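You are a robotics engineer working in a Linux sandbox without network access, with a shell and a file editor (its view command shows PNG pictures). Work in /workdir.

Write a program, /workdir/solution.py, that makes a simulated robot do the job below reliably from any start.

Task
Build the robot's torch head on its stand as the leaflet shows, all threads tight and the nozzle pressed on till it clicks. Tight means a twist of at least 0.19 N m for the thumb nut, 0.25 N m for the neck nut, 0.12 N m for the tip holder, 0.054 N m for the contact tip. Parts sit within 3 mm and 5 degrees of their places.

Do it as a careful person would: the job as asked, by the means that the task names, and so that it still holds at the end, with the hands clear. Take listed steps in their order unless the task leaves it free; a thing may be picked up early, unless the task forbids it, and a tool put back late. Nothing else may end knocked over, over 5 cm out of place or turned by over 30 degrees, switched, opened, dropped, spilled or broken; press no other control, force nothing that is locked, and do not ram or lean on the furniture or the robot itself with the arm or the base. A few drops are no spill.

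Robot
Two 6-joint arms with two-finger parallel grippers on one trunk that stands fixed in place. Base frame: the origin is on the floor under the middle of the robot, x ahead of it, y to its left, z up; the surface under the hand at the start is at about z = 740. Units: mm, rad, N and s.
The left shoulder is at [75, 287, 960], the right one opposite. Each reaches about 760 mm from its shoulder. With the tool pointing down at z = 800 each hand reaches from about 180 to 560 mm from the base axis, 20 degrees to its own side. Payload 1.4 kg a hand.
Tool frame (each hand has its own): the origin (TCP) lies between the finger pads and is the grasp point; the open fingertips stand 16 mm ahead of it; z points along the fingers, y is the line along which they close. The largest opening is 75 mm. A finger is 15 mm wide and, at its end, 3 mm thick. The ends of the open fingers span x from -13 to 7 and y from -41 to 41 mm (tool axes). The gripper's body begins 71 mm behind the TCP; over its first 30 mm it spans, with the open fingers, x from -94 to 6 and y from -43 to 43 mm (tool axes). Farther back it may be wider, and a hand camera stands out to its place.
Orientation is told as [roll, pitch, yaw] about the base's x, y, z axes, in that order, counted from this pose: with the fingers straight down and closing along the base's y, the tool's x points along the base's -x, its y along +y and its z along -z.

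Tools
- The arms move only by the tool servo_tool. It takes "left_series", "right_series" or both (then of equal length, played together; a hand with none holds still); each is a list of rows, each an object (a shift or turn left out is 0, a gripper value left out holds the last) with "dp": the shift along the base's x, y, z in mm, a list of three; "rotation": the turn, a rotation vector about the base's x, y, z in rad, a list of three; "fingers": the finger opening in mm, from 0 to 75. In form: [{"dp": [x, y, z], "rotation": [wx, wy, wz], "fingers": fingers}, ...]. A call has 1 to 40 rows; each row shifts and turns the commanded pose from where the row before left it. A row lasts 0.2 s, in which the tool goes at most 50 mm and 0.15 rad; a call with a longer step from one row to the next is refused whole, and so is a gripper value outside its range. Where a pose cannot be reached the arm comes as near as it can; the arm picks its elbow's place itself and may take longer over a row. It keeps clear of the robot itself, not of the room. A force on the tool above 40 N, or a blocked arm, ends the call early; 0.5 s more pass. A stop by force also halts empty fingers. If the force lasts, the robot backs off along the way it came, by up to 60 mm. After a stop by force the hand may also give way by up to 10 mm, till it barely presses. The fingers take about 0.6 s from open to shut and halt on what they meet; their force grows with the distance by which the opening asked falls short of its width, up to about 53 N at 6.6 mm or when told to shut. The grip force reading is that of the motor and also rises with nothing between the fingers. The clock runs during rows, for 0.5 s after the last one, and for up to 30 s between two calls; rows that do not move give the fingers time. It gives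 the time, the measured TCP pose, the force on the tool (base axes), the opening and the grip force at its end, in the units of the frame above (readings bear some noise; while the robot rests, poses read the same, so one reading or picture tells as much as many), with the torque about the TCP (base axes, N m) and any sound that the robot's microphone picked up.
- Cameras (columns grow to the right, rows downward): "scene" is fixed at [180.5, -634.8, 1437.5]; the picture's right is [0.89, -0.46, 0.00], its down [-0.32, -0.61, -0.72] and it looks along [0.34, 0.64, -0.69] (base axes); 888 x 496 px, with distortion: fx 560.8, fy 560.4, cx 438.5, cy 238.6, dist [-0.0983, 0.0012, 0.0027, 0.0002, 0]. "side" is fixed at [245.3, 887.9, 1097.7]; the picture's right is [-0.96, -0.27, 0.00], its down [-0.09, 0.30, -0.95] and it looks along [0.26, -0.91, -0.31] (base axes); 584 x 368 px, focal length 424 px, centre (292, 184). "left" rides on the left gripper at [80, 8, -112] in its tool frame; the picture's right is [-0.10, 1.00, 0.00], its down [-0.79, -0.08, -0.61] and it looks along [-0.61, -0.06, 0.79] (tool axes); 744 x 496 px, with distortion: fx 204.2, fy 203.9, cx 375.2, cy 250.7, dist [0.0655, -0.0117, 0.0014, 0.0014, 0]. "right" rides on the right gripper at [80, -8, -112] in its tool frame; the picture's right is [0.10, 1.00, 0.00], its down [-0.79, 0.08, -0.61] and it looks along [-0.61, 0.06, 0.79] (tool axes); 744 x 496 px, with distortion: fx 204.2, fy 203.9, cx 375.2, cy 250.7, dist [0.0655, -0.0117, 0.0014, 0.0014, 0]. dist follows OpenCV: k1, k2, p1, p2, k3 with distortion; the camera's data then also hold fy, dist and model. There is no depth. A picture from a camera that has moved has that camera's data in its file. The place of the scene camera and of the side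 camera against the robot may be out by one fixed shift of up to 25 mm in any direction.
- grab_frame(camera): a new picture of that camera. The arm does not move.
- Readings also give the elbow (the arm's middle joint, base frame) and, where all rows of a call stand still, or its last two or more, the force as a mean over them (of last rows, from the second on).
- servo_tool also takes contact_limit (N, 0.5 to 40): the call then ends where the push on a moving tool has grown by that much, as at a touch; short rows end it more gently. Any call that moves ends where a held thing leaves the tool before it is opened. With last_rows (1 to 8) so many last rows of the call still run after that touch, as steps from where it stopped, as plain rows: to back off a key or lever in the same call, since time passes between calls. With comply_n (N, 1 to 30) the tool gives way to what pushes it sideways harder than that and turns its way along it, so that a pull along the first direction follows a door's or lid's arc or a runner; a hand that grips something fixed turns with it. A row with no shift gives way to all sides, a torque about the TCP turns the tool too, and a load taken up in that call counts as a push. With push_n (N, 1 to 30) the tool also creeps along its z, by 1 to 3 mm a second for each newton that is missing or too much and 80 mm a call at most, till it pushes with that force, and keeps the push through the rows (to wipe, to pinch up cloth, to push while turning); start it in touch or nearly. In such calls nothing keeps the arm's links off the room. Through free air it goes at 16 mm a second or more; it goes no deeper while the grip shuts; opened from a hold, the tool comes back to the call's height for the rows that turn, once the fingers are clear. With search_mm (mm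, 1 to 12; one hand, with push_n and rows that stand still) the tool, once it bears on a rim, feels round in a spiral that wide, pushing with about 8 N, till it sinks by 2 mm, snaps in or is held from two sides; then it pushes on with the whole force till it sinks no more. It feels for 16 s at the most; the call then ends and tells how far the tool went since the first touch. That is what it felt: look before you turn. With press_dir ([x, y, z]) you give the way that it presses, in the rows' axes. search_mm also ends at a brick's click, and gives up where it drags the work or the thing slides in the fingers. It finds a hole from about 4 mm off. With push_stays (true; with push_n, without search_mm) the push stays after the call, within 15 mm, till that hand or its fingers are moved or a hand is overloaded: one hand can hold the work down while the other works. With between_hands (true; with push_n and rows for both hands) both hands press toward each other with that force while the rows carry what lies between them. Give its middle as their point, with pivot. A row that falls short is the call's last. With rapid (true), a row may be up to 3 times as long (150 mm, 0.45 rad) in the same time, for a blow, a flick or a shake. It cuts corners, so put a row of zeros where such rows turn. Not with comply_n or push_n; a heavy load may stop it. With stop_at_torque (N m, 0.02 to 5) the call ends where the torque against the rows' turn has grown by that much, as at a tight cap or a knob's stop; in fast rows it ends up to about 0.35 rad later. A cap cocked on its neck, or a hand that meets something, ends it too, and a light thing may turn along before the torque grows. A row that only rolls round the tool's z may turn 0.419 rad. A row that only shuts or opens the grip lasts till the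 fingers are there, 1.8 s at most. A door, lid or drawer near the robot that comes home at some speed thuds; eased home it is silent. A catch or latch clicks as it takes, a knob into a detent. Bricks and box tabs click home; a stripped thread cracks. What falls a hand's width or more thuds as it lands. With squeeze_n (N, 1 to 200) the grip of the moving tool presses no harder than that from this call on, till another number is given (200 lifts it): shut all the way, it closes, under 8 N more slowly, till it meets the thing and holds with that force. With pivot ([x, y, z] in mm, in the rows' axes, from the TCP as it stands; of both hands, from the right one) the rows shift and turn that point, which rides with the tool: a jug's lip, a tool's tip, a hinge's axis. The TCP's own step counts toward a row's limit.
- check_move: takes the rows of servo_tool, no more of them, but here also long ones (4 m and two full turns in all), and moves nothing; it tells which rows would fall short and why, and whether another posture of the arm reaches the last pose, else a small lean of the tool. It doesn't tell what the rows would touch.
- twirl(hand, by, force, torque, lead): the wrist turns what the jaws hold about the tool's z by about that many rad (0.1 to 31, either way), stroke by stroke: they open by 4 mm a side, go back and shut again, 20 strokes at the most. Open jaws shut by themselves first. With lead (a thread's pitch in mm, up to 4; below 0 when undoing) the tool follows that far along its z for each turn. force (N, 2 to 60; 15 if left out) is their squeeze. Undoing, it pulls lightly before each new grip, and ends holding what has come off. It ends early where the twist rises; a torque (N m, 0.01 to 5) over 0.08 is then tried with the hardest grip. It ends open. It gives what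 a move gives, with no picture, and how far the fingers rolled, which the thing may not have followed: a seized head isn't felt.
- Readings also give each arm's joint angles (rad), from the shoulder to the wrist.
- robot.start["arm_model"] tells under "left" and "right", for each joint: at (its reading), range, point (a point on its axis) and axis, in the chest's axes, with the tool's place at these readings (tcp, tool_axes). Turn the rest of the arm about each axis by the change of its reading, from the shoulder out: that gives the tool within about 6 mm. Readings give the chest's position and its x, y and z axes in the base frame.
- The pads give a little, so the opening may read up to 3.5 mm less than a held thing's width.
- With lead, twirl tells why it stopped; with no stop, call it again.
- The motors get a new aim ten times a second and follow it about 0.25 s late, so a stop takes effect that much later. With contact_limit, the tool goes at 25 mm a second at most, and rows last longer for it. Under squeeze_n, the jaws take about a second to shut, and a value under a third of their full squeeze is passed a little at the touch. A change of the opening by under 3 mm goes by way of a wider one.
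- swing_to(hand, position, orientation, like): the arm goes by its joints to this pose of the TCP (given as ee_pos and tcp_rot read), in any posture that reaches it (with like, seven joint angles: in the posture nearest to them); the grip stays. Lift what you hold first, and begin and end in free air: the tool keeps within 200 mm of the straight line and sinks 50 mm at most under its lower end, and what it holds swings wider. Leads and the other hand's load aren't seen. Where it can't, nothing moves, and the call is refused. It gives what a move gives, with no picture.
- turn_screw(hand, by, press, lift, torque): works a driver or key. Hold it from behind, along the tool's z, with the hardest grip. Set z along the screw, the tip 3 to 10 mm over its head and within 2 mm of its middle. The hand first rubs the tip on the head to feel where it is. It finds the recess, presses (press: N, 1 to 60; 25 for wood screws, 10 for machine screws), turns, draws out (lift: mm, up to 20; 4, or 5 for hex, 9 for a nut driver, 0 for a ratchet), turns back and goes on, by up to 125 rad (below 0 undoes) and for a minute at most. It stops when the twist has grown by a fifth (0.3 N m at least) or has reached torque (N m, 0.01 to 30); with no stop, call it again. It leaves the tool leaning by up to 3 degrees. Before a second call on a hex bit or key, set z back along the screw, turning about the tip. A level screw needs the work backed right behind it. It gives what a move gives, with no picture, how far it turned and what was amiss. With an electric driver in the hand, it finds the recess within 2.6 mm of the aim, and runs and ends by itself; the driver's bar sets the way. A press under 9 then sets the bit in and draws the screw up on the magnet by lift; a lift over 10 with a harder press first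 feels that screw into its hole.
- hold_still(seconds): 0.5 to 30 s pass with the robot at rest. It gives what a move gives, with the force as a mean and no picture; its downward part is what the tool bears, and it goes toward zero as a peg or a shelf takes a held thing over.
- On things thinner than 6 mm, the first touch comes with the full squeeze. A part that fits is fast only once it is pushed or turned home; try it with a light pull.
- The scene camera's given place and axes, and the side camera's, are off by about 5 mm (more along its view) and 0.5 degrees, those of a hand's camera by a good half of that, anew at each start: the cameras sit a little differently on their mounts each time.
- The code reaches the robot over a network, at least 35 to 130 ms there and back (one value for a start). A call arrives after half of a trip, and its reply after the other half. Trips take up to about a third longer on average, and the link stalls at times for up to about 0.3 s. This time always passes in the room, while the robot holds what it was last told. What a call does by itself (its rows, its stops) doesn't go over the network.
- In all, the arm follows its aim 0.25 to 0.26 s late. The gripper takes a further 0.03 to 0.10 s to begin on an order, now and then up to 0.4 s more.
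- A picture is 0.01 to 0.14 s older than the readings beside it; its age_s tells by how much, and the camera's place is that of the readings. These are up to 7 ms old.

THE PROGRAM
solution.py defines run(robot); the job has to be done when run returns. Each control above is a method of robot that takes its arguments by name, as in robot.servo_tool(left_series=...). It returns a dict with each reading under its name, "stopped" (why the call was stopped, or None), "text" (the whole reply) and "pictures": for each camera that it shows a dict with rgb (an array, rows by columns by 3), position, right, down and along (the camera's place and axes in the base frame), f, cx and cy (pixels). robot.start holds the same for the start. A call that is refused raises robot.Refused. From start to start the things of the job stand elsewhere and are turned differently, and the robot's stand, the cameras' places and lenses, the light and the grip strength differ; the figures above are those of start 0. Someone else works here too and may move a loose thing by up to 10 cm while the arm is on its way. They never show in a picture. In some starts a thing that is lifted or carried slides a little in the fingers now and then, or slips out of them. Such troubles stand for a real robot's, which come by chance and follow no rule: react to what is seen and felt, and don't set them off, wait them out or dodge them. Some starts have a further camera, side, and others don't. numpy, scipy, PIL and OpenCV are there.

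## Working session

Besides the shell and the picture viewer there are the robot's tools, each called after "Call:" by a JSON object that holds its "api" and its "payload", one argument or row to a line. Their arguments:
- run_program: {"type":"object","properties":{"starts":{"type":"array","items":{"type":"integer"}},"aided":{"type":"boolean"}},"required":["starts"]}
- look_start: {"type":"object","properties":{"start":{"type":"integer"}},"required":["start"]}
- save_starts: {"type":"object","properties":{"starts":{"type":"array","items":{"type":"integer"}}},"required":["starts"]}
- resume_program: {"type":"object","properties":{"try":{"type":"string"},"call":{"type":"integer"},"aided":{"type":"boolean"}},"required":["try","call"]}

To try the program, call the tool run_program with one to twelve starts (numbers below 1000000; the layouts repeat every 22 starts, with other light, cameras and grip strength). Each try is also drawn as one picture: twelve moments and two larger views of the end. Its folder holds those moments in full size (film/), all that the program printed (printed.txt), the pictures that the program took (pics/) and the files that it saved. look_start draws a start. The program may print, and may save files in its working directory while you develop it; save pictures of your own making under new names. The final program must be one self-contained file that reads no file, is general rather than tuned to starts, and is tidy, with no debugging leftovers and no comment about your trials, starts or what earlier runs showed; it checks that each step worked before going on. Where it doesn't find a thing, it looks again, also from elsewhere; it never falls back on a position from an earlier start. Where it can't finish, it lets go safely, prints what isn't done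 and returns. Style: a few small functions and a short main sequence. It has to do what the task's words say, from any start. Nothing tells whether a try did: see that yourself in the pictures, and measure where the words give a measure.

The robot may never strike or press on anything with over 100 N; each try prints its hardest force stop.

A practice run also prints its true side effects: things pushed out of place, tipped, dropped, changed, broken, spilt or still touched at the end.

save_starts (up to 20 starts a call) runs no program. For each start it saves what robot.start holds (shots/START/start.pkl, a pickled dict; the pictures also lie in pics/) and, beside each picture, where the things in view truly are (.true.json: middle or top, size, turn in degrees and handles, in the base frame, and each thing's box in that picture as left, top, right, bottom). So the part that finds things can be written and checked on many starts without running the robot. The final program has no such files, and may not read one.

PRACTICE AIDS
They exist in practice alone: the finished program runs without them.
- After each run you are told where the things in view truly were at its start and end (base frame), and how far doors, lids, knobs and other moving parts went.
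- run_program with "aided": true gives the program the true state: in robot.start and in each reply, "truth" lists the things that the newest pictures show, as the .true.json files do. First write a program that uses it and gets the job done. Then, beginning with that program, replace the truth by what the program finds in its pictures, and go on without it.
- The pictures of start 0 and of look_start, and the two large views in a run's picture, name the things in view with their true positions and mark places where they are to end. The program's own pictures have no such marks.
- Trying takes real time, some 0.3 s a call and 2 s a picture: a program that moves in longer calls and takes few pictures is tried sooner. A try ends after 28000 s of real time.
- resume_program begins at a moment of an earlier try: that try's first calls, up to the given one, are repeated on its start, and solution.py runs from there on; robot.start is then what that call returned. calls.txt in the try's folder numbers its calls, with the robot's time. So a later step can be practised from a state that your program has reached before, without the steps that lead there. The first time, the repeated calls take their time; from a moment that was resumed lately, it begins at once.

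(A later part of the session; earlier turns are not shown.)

```bash
cd /workdir && cat src/h_cell.py src/b_arm.py
```

```text
# ---------------------------------------------------------------- the work cell

class Cell:
    """Both arms, the bench and the places of all things on it."""

    def __init__(self, robot):
        self.arms = [Arm(robot, side) for side in ("left", "right")]
        self.leaflet, self.stand, self.rack, *self.parts = self.all = kit()
        self.bench, self.dice, self.daring = None, np.random.default_rng(0), 0.0

    @property
    def next_part(self):
        return next(part for part in self.parts if not part.done)

    @property
    def clicks(self):
        return sum(arm.clicks for arm in self.arms)

    def other(self, arm):
        return self.arms[self.arms[0] is arm]

    def things(self, *but):
        return [part.thing for part in self.all if part.pose is not None and part not in but]

    def near(self, point, radius, *but):
        return [thing for thing in self.things(*but) if distance_to(*thing, point[None])[0] < radius]

    def seat(self, part):
        """Where the part belongs: on the studs, or on the torch body."""
        base = self.stand if self.parts.index(part) < 4 else self.parts[1]
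        x, y, _ = attach(base.pose, standing(part.stud, 0, 0))[0]
        return standing(x, y, TABLE + part.seat, heading(base.pose))

    def on_torch(self, part):
        return part.pose is not None and not tilted(part.pose) and norm((part.pose[0] - self.seat(part)[0])[:2]) < 6

    def whim(self):
        """An extra cost that makes each new attempt at a step go another way."""
        return self.dice.uniform(0, self.daring)

    def see(self, arm, moved=True):
        """A picture from the hand, placed on the bench's grain; the arm learns from it where it is."""
        if moved:
            arm.offset = np.zeros(6)
        view = arm.look()
        if moved and self.bench:
            view.agreement = self.bench.place(view)
            arm.trust(view)
        view.hands = [(hand_shape(a.opening), a.pose) for a in self.arms]
        return view

    def gaps(self, arm, opening):
        """A function of the arm's angles: where the tool is, the least gap to anything, and that to the bench."""
        other, things = self.other(arm), self.things() + [PLATFORM]
        own = np.vstack([hand_balls(HOME, opening), *(shape_balls(*thing) for thing in arm.load(HOME))])
        bulk = coarse_balls(HOME, opening)
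        theirs = np.vstack([coarse_balls(other.pose, other.opening), link_balls(other, other.q)])

        def at(q):
            pose, links = arm.pose_at(q), link_balls(arm, q)
            balls = np.vstack([placed(own, pose), links])
            between_arms = apart(np.vstack([placed(bulk, pose), links]), theirs) - 26
            return pose[0], min(room(balls, things), between_arms), headroom(balls)

        return at

    def route(self, arm, goal, opening, effort=120):
        """Poses along a clear way to the goal, or None. It grows from both ends: upward, then toward random poses."""
        gaps, roots, dice = self.gaps(arm, opening), [arm.q, arm.reach(goal, 0)], np.random.default_rng(0)
        if roots[1] is None:
            return None
        ends = [gaps(q) for q in roots]

        def clear(q):
            if q is None:
                return False
            at, spare, height = gaps(q)
            return (spare > min(14, *(end[1] - 1.5 + 0.15 * norm(at - end[0]) for end in ends))
                    and height > min(85, *(end[2] - 3 + 1.5 * norm((at - end[0])[:2]) for end in ends)))

        trees = []
        for root, end in zip(roots, (arm.pose, goal)):
            heights = range(12, 130 if end[0][2] < TABLE + 170 or gaps(root)[1] < 25 else 0, 12)
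            rising = [root, *itertools.takewhile(clear, (arm.reach(lifted(end, z), 0.7) for z in heights))]
            pause = 2 * len(trees)
            trees.append([rising[:count] + [rising[count - 1]] * pause for count in range(len(rising), 0, -3)])
        for attempt in range(effort):
            via = trees[attempt][0][-1] if attempt < 2 else arm.reach(pose_between(arm, arm.pose, goal, dice))
            if via is None:
                continue
            met = []
            for tree in trees:
                way = tree[0] if attempt < 6 else min(tree, key=lambda way: pace(way[-1], via) + 0.2 * len(way))
                steps = np.linspace(way[-1], via, pace(way[-1], via) + 1)
                tree.append(way + list(itertools.takewhile(clear, steps)))
                met.append(len(tree[-1]) == len(way) + len(steps))
            if all(met):
                return [arm.pose_at(q) for q in trees[0][-1][1:] + trees[1][-1][::-1]]

    def travel(self, arm, goal, fingers=None):
        """Takes the hand to the goal by a way that is clear. Fingers open before it and narrow after it."""
        opening = max(arm.opening, min(fingers or 0, FULL_OPEN))
        path = self.route(arm, goal, opening)
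        if path is None:
            raise Trouble(f"no clear way for the {arm.side} hand to {goal[0].round()}")
        if opening > arm.opening + 1:
            arm.grip(opening)
        self.run(arm, path)
        if fingers is not None and fingers < opening - 1:
            arm.grip(fingers)

    def run(self, arm, path):
        stopped = arm.follow(path)
        if stopped or norm(arm.pose[0] - path[-1][0]) > 25:
            raise Trouble(f"the {arm.side} arm did not get through: {stopped}")

    def park(self, arm):
        goal = np.array([230.0, 530 * arm.sign, 990]), tool_axes(0.9 * arm.sign, 0.1)
        if norm(arm.pose[0] - goal[0]) > 30:
            self.travel(arm, goal)

    def watch(self, worker, tools, point):
        """Sets the free hand's camera to see the point across the worker's view, clear of these tool poses."""
        arm = self.other(worker)
        mount = arm.camera_pose(HOME, arm.errors)
        busy = np.vstack([np.vstack([coarse_balls(tool, worker.opening + 10), link_balls(worker, worker.reach(tool))])
                          for tool in tools])
        hiding = [(hand_shape(worker.opening), tools[0]), *self.near(point, 150)]
        options, bearings = [], np.arange(-2.2, 2.3, 0.15)
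        for bearing, distance, height in itertools.product(bearings, (130, 160, 190, 230, 280), (20, 50, 90)):
            eye = point - [distance * np.cos(bearing), distance * np.sin(bearing), -height]
            across = abs(np.sin(bearing - tool_yaw(tools[0])))
            if across < 0.55 or (eye[1] - point[1]) * arm.sign < -40:
                continue
            ray = point + np.linspace(25, 120, 20)[:, None] * (eye - point) / norm(eye - point)
            free = np.clip(min(distance_to(*thing, ray).min() for thing in hiding) / 8, 0, 1)
            for pitch, aside in itertools.product((0.15, 0.4, 0.65, 0.85), (-0.9, -0.6, 0, 0.6, 0.9)):
                axes = tool_axes(bearing + aside, pitch)
                x, y, depth = (point - eye) @ axes @ mount[1]
                lowest = -0.25 if abs(x) < 0.75 * depth else 0.2
                if free and abs(x) < 1.2 * depth and -0.85 * depth < y < lowest * depth:
                    options.append((free * across / depth * (1 - height / 400), (eye - axes @ mount[0], axes)))
        arm.grip(10)
        gaps = self.gaps(arm, 10)
        for _, pose in sorted(options, key=lambda option: -option[0] * (1 + 0.2 * self.whim())):
            if (apart(coarse_balls(pose, 10), busy) > 40 and (q := arm.reach(pose)) is not None
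                    and apart(link_balls(arm, q), busy) > 40 and min(gaps(q)[1:] - np.array([20, 30])) > 0
                    and (path := self.route(arm, pose, 10, 30))):
                self.run(arm, path)
                return arm

    def register(self, view, point, things, others=(), radius=45):
        """Shifts a view across its line of sight till the things round the point stand where they are known to be."""
        sight = (point - view.pose[0]) / norm(point - view.pose[0])
        across = np.cross(sight, UP) / norm(np.cross(sight, UP))
        spread = 0.7 * np.vstack([np.c_[across, np.cross(sight, across)], np.zeros((3, 2))])
        step, score = fit(things, [view], spread, others=others, within=(point, radius))
        view.pose = shifted(view.pose, -step[:3])
        view.arm.trust(view)
        view.registered = step[:3], score

    def gauge(self, arm, point, watcher, anew=False):
        """Measures how the held part lies in the fingers and to what stands at the point; gives the hand's picture."""
        views = [self.see(arm)] + ([self.see(watcher, anew)] if watcher else [])
        things, slack = self.near(point, 45), 2 if anew else 0.7
        for view in views[:1 + anew] if things else []:
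            self.register(view, point, things, arm.load(arm.pose), 30 + max(15, arm.holds.radius))
        tool = arm.pose
        (shape, pose), (x, y, z) = arm.load(tool)[0], tool[1].T
        turns = [0.012 * y, 0.004 * np.cross(y, UP), 0.004 * UP][:3 if arm.holds.period else 2]
        spread = np.array([[*x, 0, 0, 0], [*z, 0, 0, 0], [*(0.3 * y), 0, 0, 0],
                           *([*np.cross(axis, pose[0] - tool[0] - 10 * z), *axis] for axis in turns)]).T
        guess, score = pose, 0
        for size in (slack, [2.5, 2.5, 1, 8, 2, 2], [6, 6, 1, 18, 6, 10]):
            if np.max(size) < 10 or score < 0.5:
                found = fitted(shape, guess, views, spread * np.resize(size, len(spread.T)), others=things)
                pose, score = found if found[1] > score + 0.025 else (pose, score)
        before, arm.held = arm.held, attach(inverse(tool), pose)
        note("gauge", views, [(shape, pose), *things], (point, 45), score, gap(before, arm.held))
        if score < 0.42:
            raise Trouble(f"the {arm.holds.name} is not in the fingers as it was")
        return views[0]


# ---------------------------------------------------------------- the arms

# An arm's errors: joint zeros, camera shift and turn, base shift and tilt, sag of joints 2 to 5 per N m,
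# and how much more the elbow stays bent than it reads when the arm is nearly straight.
USUAL_ERRORS = np.r_[np.radians(np.r_[0, 0.7, [0] * 14, -0.9, 0.015, 0.01, 0.56, 0.76]), 0.003]
ERROR_SPREAD = np.r_[0.03, 0.012, 0.015, 0.05, 0.025, 0.04, [2.8] * 3, [0.004] * 3, [2.5] * 3, 0.004, 0.008,
                     0.0003, 0.0007, 0.002, 0.003, 0.01]
FOLD = np.array([0, -0.49, 1, -0.51, 0, 0])
SHOULDER, WRIST = np.array([20, 0, 40.9]), np.array([-44, 0, -166.3])
LINKS = np.array([264.0, 252.24, 74.0])
LINK_WEIGHTS = np.array([14.4, 9.6, 4.6, 3.9, 6.9])
STICKING = np.radians([0.03, 0.15, 0.03, 0.42, 0.35, 0.5])
WRIST_PACE = 0.065      # per row; a faster wrist trails behind the other joints
FULL_OPEN = 75.0


class Chain:
    """An arm's kinematics, as its motors read them and as they truly are.

    Its angles are the bearing, the three bends in the arm's plane, the wrist's swing out of it, and the roll.
    """

    def __init__(self, model, chest):
        joints = [0, 1, 3, 4, 5, 6]
        self.base = np.array(model["point"][0]) + chest
        q = self.solve((np.array(model["tcp"]) + chest, np.transpose(model["tool_axes"])))
        signs = np.sign(np.sum(np.array(model["axis"])[joints] * self.forward(q)[2], axis=1))
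        self.range = np.sort((np.array(model["range"]).T - model["at"])[:, joints] * signs + q, axis=0)

    def forward(self, q):
        """The tool's pose; the places of shoulder, elbow, forearm's end and wrist; the joints' axes."""
        slopes, swung = np.cumsum(q[1:4]), turn(UP * q[0])
        links = (LINKS * [np.sin(slopes), 0 * slopes, np.cos(slopes)]).T
        places = self.base + np.cumsum([SHOULDER, *links], 0) @ swung.T
        bent = swung @ turn([0, slopes[2] - np.pi, 0])
        axes = bent @ turn([q[4], 0, 0]) @ turn(UP * q[5]) @ DOWN
        return (places[3] - axes @ WRIST, axes), places, np.array([UP, *[swung[:, 1]] * 3, bent[:, 0], -axes[:, 2]])

    def solve(self, pose):
        """The angles that reach the pose, or None."""
        wrist = pose[0] + pose[1] @ WRIST - self.base
        bearing = np.arctan2(wrist[1], wrist[0])
        m = turn(-UP * bearing) @ pose[1] @ DOWN
        slope = np.arctan2(m[0, 2], m[2, 2]) + np.pi
        out = np.hypot(*wrist[:2]) - SHOULDER[0] - LINKS[2] * np.sin(slope)
        up = wrist[2] - SHOULDER[2] - LINKS[2] * np.cos(slope)
        cosine = (out ** 2 + up ** 2 - LINKS[:2] @ LINKS[:2]) / (2 * LINKS[0] * LINKS[1])
        if abs(cosine) > 1.0005:
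            return None
        elbow = np.arccos(np.clip(cosine, -1, 1))
        lean = np.arctan2(out, up) - np.arctan2(LINKS[1] * np.sin(elbow), LINKS[0] + LINKS[1] * np.cos(elbow))
        return np.array([bearing, lean, elbow, slope - lean - elbow, -np.arcsin(m[1, 2]), np.arctan2(m[1, 0], m[1, 1])])

    def bending(self, q, errors):
        """By how much the joints truly stand off their readings."""
        tool, places, axes = self.forward(q)
        masses = np.vstack([(places[:3] + places[1:]) / 2, tool[0] + [[-44, 0, -130], [-40, 0, -90]] @ tool[1].T])
        levers = np.array([LINK_WEIGHTS[i:] @ (masses[i:] - places[i]) for i in range(4)]) / 1000
        return errors[:6] + np.r_[0, errors[17:21] * (levers[:, 0] * axes[1:5, 1] - levers[:, 1] * axes[1:5, 0]), 0]

    def true_pose(self, q, errors):
        q = q + FOLD * (np.sqrt(abs(q[2] ** 2 + errors[21] / max(q[2], 0.2) ** 2)) - q[2])
        return displaced(self.forward(q + self.bending(q, errors))[0], np.r_[errors[12:17], 0], self.base)

    def true_solve(self, pose, errors):
        q = self.solve(displaced(shifted(pose, -errors[12:15]), np.r_[0, 0, 0, -errors[15:17], 0], self.base))
        if q is not None:
            q = q - self.bending(q - errors[:6], errors)
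            if q[2] > 0 and q[2] ** 4 > 4 * errors[21]:
                return q + FOLD * (np.sqrt((q[2] ** 2 + np.sqrt(q[2] ** 4 - 4 * errors[21])) / 2) - q[2])


class Arm:
    """One arm, told and asked in true poses."""

    def __init__(self, robot, side):
        self.robot, self.side, self.sign = robot, side, 1 if side == "left" else -1
        self.chain = Chain(robot.start["arm_model"][side], np.array(robot.start["chest position"]))
        self.errors, self.offset, self.clicks = USUAL_ERRORS, np.zeros(6), 0
        self.mount = self.holds = self.held = self.width = None
        self.note(robot.start)
        self.command = self.read_pose

    def note(self, reply):
        self.reply = reply
        self.read_pose = self.read("ee_pos"), Rotation.from_euler("xyz", self.read("tcp_rot")).as_matrix() @ DOWN
        self.q = self.chain.solve(self.read_pose)

    def read(self, name):
        return np.array(self.reply[f"{self.side}_{name}"], float)

    @property
    def pose(self):
        return self.pose_at(self.q)

    @property
    def opening(self):
        return float(self.read("opening"))

    def pose_at(self, q):
        return moved(self.chain.true_pose(q, self.errors), self.offset)

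    @property
    def foot(self):
        """Where the foot of the held part is."""
        return attach(self.pose, self.held)[0]

    def bearing(self, point):
        return np.arctan2(point[1] - self.chain.base[1], point[0] - self.chain.base[0])

    def outward(self, point):
        return turn(UP * self.bearing(point))[:, 0]

    def load(self, pose):
        """What the hand holds, as a list of things, with the tool at this pose."""
        return [] if self.holds is None else [(self.holds.shape, attach(pose, self.held))]

    def reach(self, pose, margin=1.0):
        """The angles that reach the pose at ease, or None."""
        q = self.chain.true_solve(moved(pose, -self.offset), self.errors)
        spare = margin * np.array([0.1, 0.1, 0.2, 0.07, 0.1, 0.08])
        low, high = self.chain.range[0] + spare, self.chain.range[1] - spare
        if q is not None and self.flex(q) > 0.25 * margin and np.all((low < q) & (q < high)):
            return q

    def flex(self, q):
        """How far the elbow is from the straightest that it gets."""
        return q[2] - np.sqrt(max(self.errors[21], 0)) / q[2]

    def camera_pose(self, tool, errors):
        return attach(tool, (self.mount[0] + errors[6:9], turn(errors[9:12]) @ self.mount[1]))

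    def trust(self, view):
        """Takes the view's pose as the truth about the hand."""
        tool = attach(view.pose, inverse(self.camera_pose(HOME, self.errors)))
        self.offset = gap(self.chain.true_pose(self.q, self.errors), tool)

    def send(self, aims, wait=0, fingers=None, **options):
        """Leads the command through these joint angles, then rests for some rows; tells why it stopped, if it did."""
        rows, command = [], self.command
        for q in aims:
            for pose in line(command, self.chain.forward(q)[0], 45, 0.14):
                step = gap(command, pose)
                rows.append({"dp": step[:3].round(1).tolist(), "rotation": step[3:].round(3).tolist()})
                command = moved(command, np.r_[rows[-1]["dp"], rows[-1]["rotation"]])
        rows += [{"dp": [0, 0, 0]} for _ in range(wait)]
        if fingers is not None:
            rows[0]["fingers"] = float(fingers)
        for done in range(0, len(rows), 40):
            self.note(self.robot.servo_tool(**{f"{self.side}_series": rows[done:done + 40]}, **options))
            text = self.reply["text"]
            stopped = self.reply["stopped"] or ", ".join(re.findall("out of reach|leant on", text))
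            self.clicks += bool(re.search("^heard.*(snap|click)", text, re.MULTILINE))
            self.command = self.read_pose if stopped else command
            if self.holds and (self.opening < max(self.width - 4, 1) or "left the tool" in text):
                lost, self.holds = self.holds, None
                raise Trouble(f"the {lost.name} has left the fingers")
            if stopped:
                return stopped

    def grip(self, opening, squeeze=200):
        self.send([], 1, fingers=min(opening, FULL_OPEN), squeeze_n=squeeze)

    def follow(self, poses, wait=3, **options):
        """Goes through true poses, ahead of each joint by what its friction holds back."""
        aims, q = [], self.q
        for pose in poses:
            last, q = q, self.reach(pose, 0)
            if q is None:
                raise Trouble(f"the {self.side} arm does not reach {pose[0].round()}")
            rows = int(abs(q[3] - last[3]) / WRIST_PACE) + 1
            aims += list(np.linspace(last, q, rows + 1)[1:] + STICKING * np.clip((q - last) / 0.002, -1, 1))
        return self.send(aims, wait, **options)

    def go(self, pose, mm=12, rad=0.1, **options):
        return self.follow(line(self.pose, pose, mm, rad), **options)

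    def nudge(self, shift, drop):
        """Goes on downward, and shifts the tool a little by the two joints that stick least."""
        slope = derivative(lambda q: self.chain.forward(q)[0][0], self.q)[1]
        bend = np.linalg.solve(slope[:2, [0, 2]], shift)
        q = self.chain.solve(lifted(self.command, -drop - slope[2, 2] * bend[1]))
        if q is None:
            raise Trouble(f"the {self.side} arm is at the end of its reach")
        q[[0, 2]] += bend
        return self.send([q], 1)

    def push(self, about, swing, drop):
        """Goes on downward, and turns the tool about a point."""
        goal = displaced(self.command, np.r_[-drop * UP, swing], self.command[0] + about - self.pose[0])
        if (q := self.chain.solve(goal)) is None:
            raise Trouble(f"the {self.side} arm is at the end of its reach")
        return self.send([q], 2)

    def relax(self):
        """Stops pressing on what the hand has met."""
        self.send([self.q], 2)

    def settle(self, goal, within=1.0, tries=3):
        """Brings the free hand to the pose, and learns from each miss where its command stands."""
        for attempt in range(tries):
            miss = gap(self.pose, goal)
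            if norm(miss[:3]) < within and norm(miss[3:]) < 0.025:
                return
            if attempt and norm(miss[:3]) < 25:
                self.command = moved(self.command, -0.4 * miss)
            self.go(goal)

    def look(self):
        """A picture from the hand, placed by the kinematics."""
        view = View(self.robot.grab_frame(camera=self.side)["pictures"][self.side])
        if self.mount is None:
            self.mount = attach(inverse(self.read_pose), view.pose)
        view.arm, view.q = self, self.chain.solve(attach(view.pose, inverse(self.mount)))
        view.pose = self.camera_pose(self.pose_at(view.q), self.errors)
        balance(view)
        return view
```

```bash
cd /workdir && cat src/c_bench.py src/d_shape.py src/e_parts.py
```

```text
# ---------------------------------------------------------------- the bench as a measuring surface

BENCH_COLOUR = np.array([80.0, 96.0, 72.0])
CELL = 1.25
GRID = np.stack([*np.meshgrid(np.arange(170, 900, CELL), np.arange(-720, 820, CELL), indexing="ij")], -1)
GRID = np.concatenate([GRID, np.full_like(GRID[..., :1], TABLE)], -1).astype(np.float32)


def greenness(rgb):
    logs = np.log(rgb + 4)
    return logs[..., 1] - (logs[..., 0] + logs[..., 2]) / 2


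def balance(view):
    """Scales the picture's colours so that the bench has its usual one, and marks the bench's pixels."""
    soft = blur(view.rgb, 1.0)
    green = (greenness(soft) > 0.12) & (soft[..., 1] > 25) & (soft[..., 1] > soft[..., 0])
    if green.sum() > 2000:
        view.gain = (BENCH_COLOUR / np.median(soft[green][::7], axis=0)).astype(np.float32)
    soft = blur(view.rgb, 0.6)
    view.bench = np.uint8((greenness(soft) > 0.115) & (soft[..., 1] > 1.07 * soft[..., 0]) & (soft[..., 1] > 14))


def texture(view):
    """The bench's grain as seen from straight above: grid window, grain and its weight."""
    height = view.pose[0][2] - TABLE
    reach = min(2.8 * height + 30, 680)
    low = np.maximum((view.pose[0][:2] - reach - GRID[0, 0, :2]) / CELL, 0).astype(int)
    high = np.maximum((view.pose[0][:2] + reach - GRID[0, 0, :2]) / CELL, low + 16).astype(int)
    window = np.s_[low[0]:high[0], low[1]:high[1]]
    coarse = GRID[window][::8, ::8]
    shown = np.argwhere((sample(view.bench, view.project(coarse)) > 0) & (norm(coarse - view.pose[0], axis=-1) < reach))
    if len(shown):
        low, high = low + 8 * shown.min(0), low + 8 * shown.max(0) + 16
        window = np.s_[low[0]:high[0], low[1]:high[1]]
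    pixels, distance = view.project(GRID[window]), np.sqrt((local(view.pose, GRID[window]) ** 2).sum(0))
    clear = cv2.erode(view.bench, disc(3)).astype(np.float32)
    seen = ((sample(clear, pixels) > 0.99) & (distance < reach)).astype(np.float32)
    light = sample(np.log(view.raw @ view.gain + 10), pixels) * seen
    fine, coarse = (blur(light, s) / (blur(seen, s) + 1e-4) for s in (0.8, 5))
    weight = seen * blur(seen, 3) ** 2 * np.minimum(1, 5e4 * height / distance ** 3 * 1.5)
    return window, (fine - coarse) * seen, weight.astype(np.float32)


def specks(view):
    """Features of the grain: where they seem to lie, their lines of sight, and their descriptors."""
    window, grain, weight = texture(view)
    image = np.clip(128 + 1100 * grain, 0, 255).astype(np.uint8)
    keys, codes = cv2.SIFT_create(1200, contrastThreshold=0.02).detectAndCompute(
        image, cv2.erode((weight > 0).astype(np.uint8), disc(3)))
    points = np.tile(GRID[window][0, 0].astype(float), (len(keys), 1))
    points[:, :2] += CELL * (np.reshape([key.pt[::-1] for key in keys], (-1, 2)) - 0.25)
    return points, view.sight(points), codes


def common_specks(a, b):
    """The lines of sight, in each of two pictures, to the features that both show."""
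    pairs = np.zeros((0, 2), int)
    if min(len(a[0]), len(b[0])) > 20:
        near = (cdist(a[0], b[0]) < 110).astype(np.uint8)
        best = [m[0] for m in cv2.BFMatcher().knnMatch(a[2], b[2], 2, mask=near)
                if len(m) == 2 and m[0].distance < 0.78 * m[1].distance]
        if len(best) >= 14:
            pairs = np.array([(m.queryIdx, m.trainIdx) for m in best])
            good = cv2.findHomography(a[0][pairs[:, 0], :2], b[0][pairs[:, 1], :2], cv2.RANSAC, 1.5)[1].ravel() > 0
            pairs = pairs[good & (good.sum() >= 14)]
    pairs = pairs[::len(pairs) // 80 + 1]
    return a[1][pairs[:, 0]], b[1][pairs[:, 1]]


def disagreement(poses, sights):
    """How far, in pixels, two cameras disagree about points on the bench."""
    rays = [sight @ axes.T for (_, axes), sight in zip(poses, sights)]
    points = sum(at + ray * (TABLE - at[2]) / ray[:, 2:] for (at, _), ray in zip(poses, rays)) / 2
    seen = [(points - at) @ axes for at, axes in poses]
    return 204 * np.hstack([(q / q[:, 2:] - sight)[:, :2] for q, sight in zip(seen, sights)])


def calibrate(arms, views):
    """Finds the true pose of each view and the errors of each arm from the grain that the views share."""
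    features = [specks(view) for view in views]
    ties = [(i, j, common_specks(features[i], features[j])) for i in range(len(views)) for j in range(i)]
    ties = [tie for tie in ties if len(tie[2][0])]
    count, size = 6 * len(views), len(ERROR_SPREAD)
    play = np.array([0.5, 0.5, 0.4, 0.0015, 0.0015, 0.002])
    for tolerance in (40, 20, 8, 3, 1.5, 0.8, 0.6, 0.6):
        normal, pull = np.zeros((count + 2 * size,) * 2), np.zeros(count + 2 * size)

        def add(index, miss, slope):
            normal[np.ix_(index, index)] += slope.T @ slope
            pull[index] -= slope.T @ miss

        for i, j, sights in ties:
            miss, slope = derivative(lambda x: disagreement(
                [moved(views[i].pose, x[:6]), moved(views[j].pose, x[6:])], sights), np.zeros(12), 1e-6)
            weight = 2 / np.hypot(1, norm(miss, axis=1, keepdims=True) / tolerance)
            add(np.r_[6 * i:6 * i + 6, 6 * j:6 * j + 6], (miss * weight).ravel(),
                (slope * weight[..., None]).reshape(-1, 12))
        for k, arm in enumerate(arms):
            index = count + k * size + np.arange(size)
            add(index, (arm.errors - USUAL_ERRORS) / ERROR_SPREAD, np.diag(1 / ERROR_SPREAD))
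            for i, view in enumerate(views):
                if view.arm is arm:
                    miss, slope = derivative(lambda e: gap(view.pose, arm.camera_pose(
                        arm.chain.true_pose(view.q, e), e)) / play, arm.errors, 1e-6)
                    add(np.r_[6 * i:6 * i + 6, index], miss, np.hstack([-np.diag(1 / play), slope]))
        step = np.linalg.solve(normal, pull)
        for view, change in zip(views, step[:count].reshape(-1, 6)):
            view.pose = moved(view.pose, change)
        for arm, change in zip(arms, step[count:].reshape(2, -1)):
            arm.errors = arm.errors + change
    tied = {i for tie in ties for i in tie[:2]}
    return [view for i, view in enumerate(views) if i in tied]


class Bench:
    """A map of the bench's grain, by which a picture tells exactly where its camera was."""

    def __init__(self, views):
        self.total, self.weight = (np.zeros(GRID.shape[:2], np.float32) for _ in range(2))
        for view in views:
            self.add(view)

    def add(self, view):
        window, grain, weight = texture(view)
        self.total[window] += grain * weight
        self.weight[window] += weight

    def place(self, view):
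        """Corrects the view's pose; tells how well the grain then agrees (0 to 1)."""
        window, grain, weight = texture(view)
        known = self.total[window] / (self.weight[window] + 0.02)
        weight = weight * self.weight[window] / (self.weight[window] + 0.1)
        cells = np.argwhere(weight > 0.03)
        if len(cells) < 1500:
            return 0.0
        cells = cells[::len(cells) // 40000 + 1]
        guess, origin = view.pose, GRID[window][0, 0, :2]
        sights, weight = view.sight(GRID[window][tuple(cells.T)]), weight[tuple(cells.T)]
        stiffness = np.diag(1 / np.array([1.5, 1.5, 0.8, 0.004, 0.004, 0.004]) ** 2)
        for sigma in (2.5, 2.5, 1.2, 1.2, 0.5, 0.5, 0.5):
            seen, model = blur(grain, sigma)[tuple(cells.T)], blur(known, sigma)
            rays = sights @ view.pose[1].T
            rays *= (TABLE - view.pose[0][2]) / rays[:, 2:]
            value, gx, gy = sample(np.dstack([model, *np.gradient(model, CELL)]),
                                   ((view.pose[0][:2] + rays[:, :2] - origin) / CELL)[:, ::-1]).T
            along = np.c_[gx, gy, -(gx * rays[:, 0] + gy * rays[:, 1]) / rays[:, 2]]
            slope, miss = np.hstack([along, np.cross(rays, along)]), seen - value
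            noise = 1.5 * np.median(np.abs(miss)) + 1e-6
            trust = weight / (1 + (miss / (3 * noise)) ** 2) / (12 * noise ** 2)
            view.pose = moved(view.pose, np.linalg.solve(
                (slope.T * trust) @ slope + stiffness, slope.T @ (trust * miss) - stiffness @ gap(guess, view.pose)))
        agreement = (trust * seen) @ value / np.sqrt((trust @ seen ** 2) * (trust @ value ** 2) + 1e-12)
        if agreement < 0.3:
            view.pose = guess
        return agreement


# ---------------------------------------------------------------- shapes, and fitting them to pictures

class Solid:
    """An upright solid: a profile of (radius, height) swept round a rectangle of half sizes core."""

    def __init__(self, profile, core=(0, 0), at=(0, 0), bore=0.0):
        self.radii, self.heights = np.array(profile, float).T
        self.core, self.at = np.array(core, float), np.array(at, float)
        self.extent = norm(self.core + np.abs(self.at)) + self.radii.max(), self.heights[-1]
        rims = [*profile, (bore, self.heights[-1])] if bore else profile
        self.rims = np.vstack([self.rim(*rim) for rim in rims])

    def rim(self, radius, height):
        """Points and tangents round the solid."""
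        angles = (np.arange(80) + 0.5) * np.pi / 40
        ring = np.c_[np.cos(angles), np.sin(angles)]
        loop = radius * ring + self.core * np.sign(ring) + self.at
        loop = np.vstack([loop, loop[:1]])
        length = np.r_[0, np.cumsum(norm(np.diff(loop, axis=0), axis=1))]
        along = np.arange(0.3, length[-1] - 0.3, max(1.2, length[-1] / 150))
        here, ahead = (np.c_[np.interp(s, length, loop[:, 0]), np.interp(s, length, loop[:, 1]), 0 * s + height]
                       for s in (along, along + 0.1))
        return np.hstack([here, (ahead - here) * 10])

    def edges(self, eye):
        """The rims and the sides' outlines from an eye."""
        z = np.arange(self.heights[0] + 0.9, self.heights[-1] - 0.5, 1.2)
        radius = np.interp(z, self.heights, self.radii)
        slope = np.clip((np.interp(z + 0.01, self.heights, self.radii) - radius) / 0.01, -1, 1)
        found = [self.rims]
        for corner in np.unique(self.core * [[1, 1], [1, -1], [-1, 1], [-1, -1]] + 0.0, axis=0) + self.at:
            away = eye[:2] - corner
            cosine = (radius + slope * (eye[2] - z)) / norm(away)
            for side in (1, -1):
                angle = np.arctan2(away[1], away[0]) + side * np.arccos(np.clip(cosine, -1, 1))
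                ring = np.c_[np.cos(angle), np.sin(angle)]
                edge = np.c_[corner + radius[:, None] * ring, z, slope[:, None] * ring, 0 * z + 1]
                found.append(edge[np.abs(cosine) < 1])
        return np.vstack(found)

    def distance(self, x, y, z):
        """Roughly how far points lie outside the solid (below zero within it)."""
        if self.at.any() or self.core.any():
            x, y = (np.maximum(np.abs(side - at) - core, 0) for side, at, core in zip((x, y), self.at, self.core))
        radius = self.radii[0] if self.radii[0] == self.radii[-1] else np.interp(z, self.heights, self.radii)
        side, end = np.sqrt(x * x + y * y) - radius, np.maximum(self.heights[0] - z, z - self.heights[-1])
        return np.where((side > 0) & (end > 0), np.sqrt(side * side + end * end), np.maximum(side, end))


class Wedge:
    """The convex solid round some upright rectangles, each given as (z, x from, x to, y from, y to)."""

    def __init__(self, *levels):
        corners = np.array([(x, y, z) for z, *sides in levels for x in sides[:2] for y in sides[2:]])
        self.planes = np.unique(ConvexHull(corners).equations.round(6), axis=0)
        self.extent = norm(corners[:, :2], axis=1).max(), corners[:, 2].max()

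    def distance(self, x, y, z):
        return functools.reduce(np.maximum, (a * x + b * y + c * z + d for a, b, c, d in self.planes.tolist()))


@functools.lru_cache
def hand_shape(opening):
    fingers = [Wedge((17, -6, 7, side * opening / 2, side * (opening / 2 + 4)),
                     (-72, -72, 7, side * opening / 2, side * (opening / 2 + 38))) for side in (1, -1)]
    return [*fingers, Wedge((-68, -95, 7, -46, 46), (-105, -95, 7, -46, 46)), tube(30, -260, -100, at=(-44, 0))]


def distance_to(shape, pose, points):
    own = local(pose, points)
    return functools.reduce(np.minimum, (solid.distance(*own) for solid in shape))


def standing(x, y, z, yaw=0.0):
    return np.array([x, y, z], float), turn([0, 0, yaw])


def heading(pose):
    return np.arctan2(pose[1][1, 0] - pose[1][0, 1], pose[1][0, 0] + pose[1][1, 1])


def visible_edges(things, view, others=(), within=None):
    """Points on the things' edges that the view shows, and the normals of these edges in the picture.

    A thing is a pair (shape, pose); others only hide, and within is a ball (middle, radius) to keep to.
    """
    edges = np.vstack([solid.edges((view.pose[0] - at) @ axes).reshape(-1, 2, 3) @ axes.T + [at, 0 * at]
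                       for shape, (at, axes) in things for solid in shape])
    if within is not None:
        edges = edges[norm(edges[:, 0] - within[0], axis=1) < within[1]]
    pixels = view.project(edges[:, 0])
    along = view.project(edges[:, 0] + 0.1 * edges[:, 1]) - pixels
    inside = np.all((pixels > 4) & (pixels < np.subtract(view.raw.shape[1::-1], 5)), axis=1)
    seen = inside & (norm(along, axis=1) > 1e-3)
    points, along = edges[seen, 0], along[seen]
    rays = view.pose[0] - points
    steps = np.minimum(np.r_[0, np.geomspace(0.8, 200, 36)] / norm(rays, axis=1, keepdims=True), 0.8)
    rays = points[:, None] + steps[..., None] * rays[:, None]
    for thing in [*things, *others, *view.hands]:
        if distance_to(*thing, rays[::15, ::2]).min(initial=99) < 15:
            seen = distance_to(*thing, rays).min(1) > -0.3
            points, along, rays = points[seen], along[seen], rays[seen]
    return points, along[:, ::-1] * [1, -1] / norm(along, axis=1, keepdims=True)


@functools.lru_cache(maxsize=5)
def slopes(view):
    """The products of the picture's slopes along columns and rows, with hue counting more than brightness."""
    tone = cv2.transform(blur(np.sqrt(view.rgb + 2), 0.7), 2.5 * np.eye(3) - 0.5)
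    gx, gy = (cv2.Sobel(tone, -1, *way, ksize=1, scale=0.5) for way in ((1, 0), (0, 1)))
    return cv2.merge([cv2.transform(product, np.ones((1, 3))) for product in (gx * gx, 2 * gx * gy, gy * gy)])


def contrast(view, pixels, normals):
    """How sharply the colour changes at these pixels along these normals."""
    xx, xy, yy = np.moveaxis(sample(slopes(view), pixels), -1, 0)
    nx, ny = normals[..., 0], normals[..., 1]
    return np.sqrt(np.maximum(xx * nx * nx + xy * nx * ny + yy * ny * ny, 0))


def displaced(pose, step, about):
    """The pose after a step that turns about another point."""
    axes = turn(step[3:])
    return about + step[:3] + axes @ (pose[0] - about), axes @ pose[1]


def edge_scores(things, views, steps, **seeing):
    """For each small step of the things, the share of their edges that the views bear out."""
    total, count = np.zeros(len(steps)), 0
    for view in views:
        points, normals = visible_edges(things, view, **seeing)
        points, normals = points[::len(points) // 250 + 1], normals[::len(points) // 250 + 1]
        ways = np.r_[np.eye(3)[:, None] + 0 * points, np.cross(np.eye(3)[:, None], points - things[0][1][0])]
        tried = points + np.tensordot(steps, ways, 1)
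        strength = contrast(view, view.project(tried.astype(np.float32)), normals.astype(np.float32))
        total, count = total + (strength / (strength + 0.8)).sum(1), count + len(points)
    return total / max(count, 30 * len(views) if len(views) > 2 else 30)


def fit(things, views, spread, **seeing):
    """The step, about the first thing's origin, after which the things' edges match the views best, and its score.

    The columns of spread are the steps (shift and turn) by which the things are likely to be off.
    """
    ways, origin = spread.shape[1], things[0][1][0]
    tries = np.random.default_rng(0).normal(size=(min(5 ** (ways + 1), 1500), ways))
    scores = edge_scores(things, views, tries @ spread.T, **seeing)
    x = tries[np.argmax(scores - 0.004 * (tries ** 2).sum(1))]
    offsets = np.arange(-3.5, 3.6, 0.25)
    for width in (1.2, 0.8, 0.6):
        now = [(shape, displaced(pose, spread @ x, origin)) for shape, pose in things]
        rows, strengths = [], []
        for view in views:
            points, normals = visible_edges(now, view, **seeing)
            pixels, slope = derivative(lambda d: view.project(
                points + spread[:3] @ d + np.cross(spread[3:] @ d, points - now[0][1][0])), np.zeros(ways))
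            rows.append(np.einsum("ni,nij->nj", normals, slope))
            strengths.append(contrast(view, pixels[:, None] + offsets[:, None] * normals[:, None], normals[:, None]))
        rows, strengths, step = np.vstack(rows), np.vstack(strengths) ** 2, np.zeros(ways)
        for _ in range(12):
            weights = strengths * np.exp(-0.5 * ((offsets - (rows @ step)[:, None]) / width) ** 2)
            total = weights.sum(1) + 1e-9
            trust = total / (total + 2.5 * width) / 1.5
            pull = rows.T @ (trust * (weights @ offsets) / total) - x
            step = np.linalg.solve((rows.T * trust) @ rows + np.eye(ways), pull)
        x = x + step
    now = [(shape, displaced(pose, spread @ x, origin)) for shape, pose in things]
    return spread @ x, edge_scores(now, views, np.zeros((1, 6)), **seeing)[0]


def fitted(shape, pose, views, spread, **seeing):
    step, score = fit([(shape, pose)], views, spread, **seeing)
    return moved(pose, step), score


def leeway(*sizes):
    """A spread for fit: so far along x, y, z and about them."""
    return np.diag(np.r_[sizes, [0] * (6 - len(sizes))])[:, np.flatnonzero(sizes)]


# ---------------------------------------------------------------- the parts

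def tube(radius, low, high, **more):
    return Solid([(radius, low), (radius, high)], **more)


def hole(radius, height, **more):
    return tube(radius, height - 0.01, height, **more)


@dataclass(eq=False)
class Part:
    """A thing on the bench. Heights on the stand and in the rack are those of its foot over the bench."""
    name: str
    colours: str
    shape: list
    low: float = 0          # the fingertips' height over its foot
    width: float = 0        # between the fingers
    entry: float = 0        # where it first meets what is built
    seat: float = 0         # where it ends
    free: float = 0         # how far over the seat its thread or its catch takes
    lead: float = 0         # the thread's pitch
    tight: float = 0        # the twist that the thread needs, in N m
    stud: float = 0         # its place along the stand
    slot: tuple = ()        # its place along the rack and its height there
    period: float = 0       # the turn after which it looks the same; 0 if it is round
    pose: tuple = None
    done: bool = False

    @property
    def radius(self):
        return max(solid.extent[0] for solid in self.shape)

    @property
    def height(self):
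        return max(solid.extent[1] for solid in self.shape)

    @property
    def top(self):
        return shape_balls(*self.thing)[:, 2].max()

    @property
    def bottom(self):
        return shape_balls(*self.thing)[:, 2].min()

    @property
    def squeeze(self):
        """The grip at which the fingers slip at about twice the twist that is needed."""
        return 4200 * self.tight / self.width

    @property
    def thing(self):
        return self.shape, self.pose

    def size(self, pose):
        """The radius of the room that it takes up on the bench."""
        return np.hypot(self.radius, self.height / 2) if tilted(pose) else self.radius

    def at(self, height, x=0, pose=None):
        """The point at this height of the part's own."""
        return attach(pose or self.pose, standing(x, 0, height))[0]

    def rests(self):
        """The poses, centred on the origin, in which a round part can lie on its side or stand on its head."""
        outline = np.vstack([np.c_[side * (solid.radii + solid.core[0]), solid.heights]
                             for solid in self.shape for side in (1, -1)])
        hull, middle = ConvexHull(outline), np.array([0, self.height / 2])
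        headed = len(self.shape) > 1 and self.height < 2 * self.radius
        for (a, b), (ny, nz, depth) in zip(outline[hull.simplices], hull.equations):
            share = (middle - a) @ (b - a) / norm(b - a) ** 2
            if self.period < np.pi and (ny < -0.5 or headed and nz > 0.99) and -0.15 < share < 1.15:
                axes = turn([np.arctan2(-ny, -nz), 0, 0])
                yield np.array([0, -axes[1, 2] * self.height / 2, -depth]), axes


def kit():
    """The leaflet, the stand, the rack, and the parts in the leaflet's order."""
    studs = [(50, 0), (-50, 0)]
    return [
        Part("leaflet", "white", [Wedge((0, -4, 200, -215, 215), (270, 130, 160, -215, 215))]),
        Part("stand", "brown black white red pink",
             [tube(3, 0, 9.7, core=(87, 42)), tube(23.8, 9.7, 27.7, core=(42, 0)),
              *(tube(3.6, 27.7, 61.5, at=stud) for stud in studs)], period=np.pi),
        Part("rack", "brown black brass", [tube(0.5, 0, 41.5, core=(83.7, 19.5))], period=np.pi),
        Part("insulating plate", "brown pink",
             [tube(24, 0, 10, core=(42, 0)), hole(7.7, 10), *(hole(4.2, 10, at=stud) for stud in studs)],
             low=2.5, width=48, entry=61.5, seat=27.7, period=np.pi),
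        Part("torch body", "white brass black",
             [tube(24, 0, 7.7, core=(42, 0)), tube(20, 7.7, 39.7), tube(14, 39.7, 51.7),
              hole(0.4, 51.7, core=(6.7, 6.7)), *(hole(4.2, 7.7, at=stud) for stud in studs)],
             low=18, width=40, entry=61.5, seat=37.7, period=np.pi),
        *(Part("thumb nut", "black", [tube(7.5, 0, 8), tube(11.8, 8, 17.5, bore=4.25)],
               low=6, width=23.6, entry=61.5, seat=45.2, free=7.6, lead=1.25, tight=0.19, stud=x) for x, _ in studs),
        Part("rubber boot", "black", [tube(25.3, 0, 29.7, bore=20.7)], low=12, width=50.6, entry=77.4, seat=46.1),
        Part("torch neck", "white brass",
             [tube(0.4, 0, 18, core=(6.3, 6.3)), tube(12, 18, 21.5), tube(8.75, 21.5, 63), tube(6.5, 63, 77),
              tube(4.75, 77, 88, bore=3)], low=36, width=17.5, entry=89.4, seat=72, slot=(60, 24), period=np.pi / 2),
        Part("neck nut", "red", [tube(18.7, 0, 18.4, bore=9.2), hole(14, 0.01)],
             low=4, width=37.4, entry=120, seat=79.6, free=5.7, lead=1.5, tight=0.25),
        Part("wire liner", "brass blue", [tube(2, 0, 38), tube(4.3, 38, 48)],
             low=40, width=8.3, entry=160, seat=122, slot=(0, 4)),
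        Part("insulator sleeve", "white", [tube(14.4, 0, 2.7), tube(11.6, 2.7, 13.7, bore=7.2)],
             low=5.5, width=23.2, entry=149.5, seat=135.8),
        Part("tip holder", "brass", [tube(8.2, 0, 23.8), tube(5, 23.8, 35.6, bore=3)],
             low=8, width=16.4, entry=170, seat=149.7, free=4, lead=1.0, tight=0.12),
        Part("gas diffuser", "pink", [tube(9.9, 0, 11.3, bore=5.7)], low=3, width=19.8, entry=185.3, seat=173.3),
        Part("contact tip", "brown", [tube(2.7, 0, 7), Solid([(4.75, 7), (4.75, 24), (2.5, 31)])],
             low=11, width=9.5, entry=185.3, seat=178.4, free=3.8, lead=1.0, tight=0.054, slot=(-55, 35)),
        Part("gas nozzle", "brown", [Solid([(14.2, 0), (14.2, 47), (9.6, 73.8)], bore=7.7)],
             low=28, width=28.4, entry=184.8, seat=140, free=7),
    ]
```

```bash
cd /workdir && cat src/dev.py mk.sh pl.sh exp_short.py exp.py ed.py show.py; ls runs | tail -40; df -h . | tail -1
```

```text
# ---- development harness (not part of the final program)
import pickle, time, sys, os, traceback, copyreg
cv2.setNumThreads(1)
np.set_printoptions(precision=2, suppress=True, linewidth=200)
class Recorder:
    def __init__(s, robot, calls=0):
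        s._r = robot; s.start = robot.start; s.Refused = robot.Refused; s.n = calls; s.log = [('start', {}, robot.start)]
    def __getattr__(s, name):
        if name.startswith('_'): raise AttributeError(name)
        def call(**k):
            r = getattr(s._r, name)(**k); s.n += 1
            if r.get('stopped') or extra(r): say('!!',(r.get('stopped') or '')[:90],extra(r) or '')
            return r
        return call
    def __reduce__(s): return (type(None), ())
    def save(s): pickle.dump(s.log, open('log.pkl', 'wb'))
import __main__
class _U(pickle.Unpickler):
    def find_class(s, m, n): return _G[n] if m in ('__main__', '<run_path>', 'sol') and n in _G else super().find_class(m, n)
_G = globals()
def load(f):
    o = _U(open(f, 'rb')).load()
    if isinstance(o, dict) and 'cell' in o:
        for a in o['cell'].arms:
            if len(a.errors) == 21: a.errors = np.r_[a.errors, float(os.environ.get('B', 0.003))]
    return o
def dump(o, f, mode='wb'):
    import types
    for m in ('<run_path>',):
        mod = sys.modules.setdefault(m, types.ModuleType(m)); mod.__dict__.update({k: v for k, v in _G.items() if isinstance(v, type)})
    with open(f, mode) as h: pickle.dump(o, h)
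def loads(f):
    h = open(f, 'rb'); out = []
    while h.peek(1): out.append(_U(h).load())
    return out
class Fake:
    def __init__(s, log): s.start = log[0][2]
    def grab_frame(s, camera): return s.cur
#!/bin/bash
cd /workdir; cat src/[a-y]_*.py src/dev.py lab.py ${1:-exp.py} > solution.py; python3 -m py_compile solution.py
#!/bin/bash
# pl.sh run "part name" [occurrence]
awk -v w="$2" -v k=${3:-1} '$3=="PART"{p=index($0,w)>0 && ++n==k} p' runs/$1/log.txt | awk -v w="$2" '($3!="confirm" || index($0,w)>0) && $3!="sink" && $3!="at"' | sed 's/  */ /g; s/\[0\. 0\. 0\.\] //g' | cut -c1-${W:-130} | head -${N:-40}
_install = install
def install(cell,part):
    say('PART',part.name); ok=_install(cell,part); return ok
def run(robot):
    global RB,C
    RB=Recorder(robot); C=Cell(RB)
    try:
        for part in C.parts:
            if part.lead or part.name in('rubber boot','gas diffuser'): part.done=True
            elif not install(C,part): break
    except Exception: print(traceback.format_exc()[-700:]); say(traceback.format_exc())
    keep('e'); clear_hands(C)
    print('NOT DONE',[p.name for p in C.parts if not p.done],LOG[-1][:60])
_install, _run, _Cell = install, run, Cell.__init__
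STATE=None
def install(cell,part):
    if part.done: return True
    say('PART',part.name); ok=_install(cell,part); keep(cell.parts.index(part)+1); return ok
def run(robot):
    global RB,C
    if STATE: begin(robot,STATE)
    else: RB=Recorder(robot); C=Cell(RB)
    try:
        for part in C.parts:
            if not install(C,part): break
        clear_hands(C)
    except Exception: print(traceback.format_exc()[-700:]); say(traceback.format_exc()); keep('x')
    print('NOT DONE',[p.name for p in C.parts if not p.done],LOG[-1][:60])
def sub(f,a,b):
    p='/workdir/src/'+f; s=open(p).read(); assert s.count(a)==1,(f,s.count(a),a[:60]); open(p,'w').write(s.replace(a,b))
def fn(f,name,new,indent=''):
    """replace a whole def"""
    import re
    p='/workdir/src/'+f; s=open(p).read(); m=re.search(r'^%sdef %s\(.*?(?=^\n*%s(?:def|class|@|#)|^\n+[A-Za-z#@]|\Z)'%(indent,name,indent),s,re.S|re.M); assert m,name
    open(p,'w').write(s[:m.start()]+new.strip('\n')+'\n'*bool(new)+s[m.end():])
exec(open('off.py').read())
S=loads(glob.glob(f'runs/*{sys.argv[1]}/shots.pkl')[-1]); ims=[]
sel=[i for a in sys.argv[2:] for i in (range(int(a.split('-')[0]),int(a.split('-')[1])+1) if '-' in a else [int(a)])] or range(len(S))
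n=len(sel); size=470 if n<=12 else 380 if n<=20 else 270
for i in list(sel)[:49]:
    tag,v,things,within=S[i]; unpack(v)
    im=overlay(v,things,size,pad=10,draw=not os.environ.get('RAW'),within=within) if things and not os.environ.get('FULL') else cv2.resize(255*(v.rgb[::-1,::-1]/255).clip(0,1)**0.6,(size*4//3,size*8//9))
    im=np.ascontiguousarray(im.clip(0,255)).astype(np.uint8); cv2.putText(im,f'{i} {v.side[0]} {tag}',(5,18),0,0.55,(255,255,0),2); ims.append(im)
tile(ims)
054_start6
054_start7
054_start8
054_start9
055_start110
055_start111
055_start112
055_start113
055_start114
055_start115
055_start116
055_start117
055_start118
055_start119
055_start146
055_start148
056_start133
056_start136
056_start141
056_start149
056_start150
056_start151
056_start152
056_start170
057_start112
057_start116
057_start136
057_start150
058_start200
058_start201
058_start202
058_start203
058_start204
058_start205
058_start206
058_start207
058_start208
058_start209
058_start210
058_start211
/dev/vda        252G  9.3G   72G  12% /
```

```bash
cd /workdir && sed -n 828,852p runs/058_start203/calls.txt | cut -c1-260; cat lab.py; cat runs/058_start203/printed.txt | head -20; cat runs/058_start204/printed.txt | head
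```

```text
828 2010.3 s servo_tool
829 2011.5 s servo_tool
830 2012.7 s servo_tool
831 2014.0 s servo_tool
832 2022.7 s servo_tool
833 2023.5 s servo_tool
834 2029.6 s servo_tool
835 2029.8 s grab_frame
836 2034.6 s servo_tool
837 2034.8 s grab_frame
838 2039.6 s servo_tool
839 2039.8 s grab_frame
840 2047.0 s servo_tool
841 2047.2 s grab_frame
842 2053.5 s servo_tool
843 2053.7 s grab_frame
844 2059.6 s servo_tool
845 2059.8 s grab_frame
846 2068.7 s servo_tool
847 2073.1 s servo_tool
848 2073.3 s grab_frame
849 2078.2 s servo_tool
850 2078.3 s grab_frame
851 2087.2 s servo_tool
852 2088.3 s servo_tool
import json, resource, copy
NSHOT=[0]; T0=time.time(); LOG=[]
def say(*a):
    t=' '.join(str(round(float(x),2) if isinstance(x,(float,np.floating)) else x) for x in a)
    LOG.append(f'{RB.n:5d} {time.time()-T0:5.0f} {t}')
    with open('log.txt','a') as f: f.write(LOG[-1]+'\n')
def note(tag,views,things,within=None,score=0,step=np.zeros(6)):
    step=np.array(step,float)
    say(f'#{NSHOT[0]}',tag,score,step[:3].round(2),np.degrees(step[3:]).round(1),[(round(float(getattr(v,'agreement',0)),2),)+((v.registered[0].round(1).tolist(),round(float(v.registered[1]),2)) if hasattr(v,'registered') else ()) for v in views[:2]])
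    for v in views:
        u=copy.copy(v); u.jpg=cv2.imencode('.jpg',v.raw,[cv2.IMWRITE_JPEG_QUALITY,96,cv2.IMWRITE_JPEG_SAMPLING_FACTOR,cv2.IMWRITE_JPEG_SAMPLING_FACTOR_444])[1]
        u.raw=u.bench=None; u.side=v.arm.side; u.arm=None; dump((tag,u,things,within),'shots.pkl','ab'); NSHOT[0]+=1
def begin(robot,f):
    global L,R,RB,C
    st=load(f); C=st['cell']; RB=Recorder(robot,st['calls'])
    for old,new in zip(C.all,kit()): new.pose=old.pose; new.done=old.done; old.__dict__.update(new.__dict__)
    for a in C.arms:
        a.robot=RB; was=a.read_pose; a.note(robot.start); d=gap(was,a.read_pose)
        if norm(d[:3])>3: print('replay differs',a.side,d); a.command=moved(a.command,d)
    L,R=C.arms; return C
def keep(tag):
    dump(dict(cell=C,calls=RB.n),f'st_{tag}.pkl'); r=resource.getrusage(0); say('state',tag,'calls',RB.n,'cpu',int(r.ru_utime+r.ru_stime),'MB',r.ru_maxrss//1024)
def extra(reply):
    return [l[:110] for l in reply['text'].split('\n') if not l.startswith(('left_','right_','chest','clock','taken','stops so far','left joints','right joints','stopped in'))]
def state(arm,goal,tag=''):
    p=attach(arm.pose,arm.held); e=gap(goal,p); c=gap(arm.read_pose,arm.command)
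    say(tag,'e',e[:3].round(1),np.degrees(e[3:]).round(1),'cmd',c[:3].round(1),'F',arm.read('wrist_force'),arm.opening)
Fitting the insulator sleeve: the fingers missed the insulator sleeve
Fitting the insulator sleeve: the insulator sleeve is out of reach
Fitting the insulator sleeve: the insulator sleeve is out of reach
Fitting the insulator sleeve: the insulator sleeve is out of reach
Fitting the insulator sleeve: the insulator sleeve is out of reach
Fitting the insulator sleeve: the insulator sleeve is out of reach
Fitting the insulator sleeve: the insulator sleeve is out of reach
Fitting the insulator sleeve: the insulator sleeve is out of reach
Not done: insulator sleeve, tip holder, gas diffuser, contact tip, gas nozzle
Fitting the rubber boot: the right arm did not get through: out of reach
The torch head is built.
```

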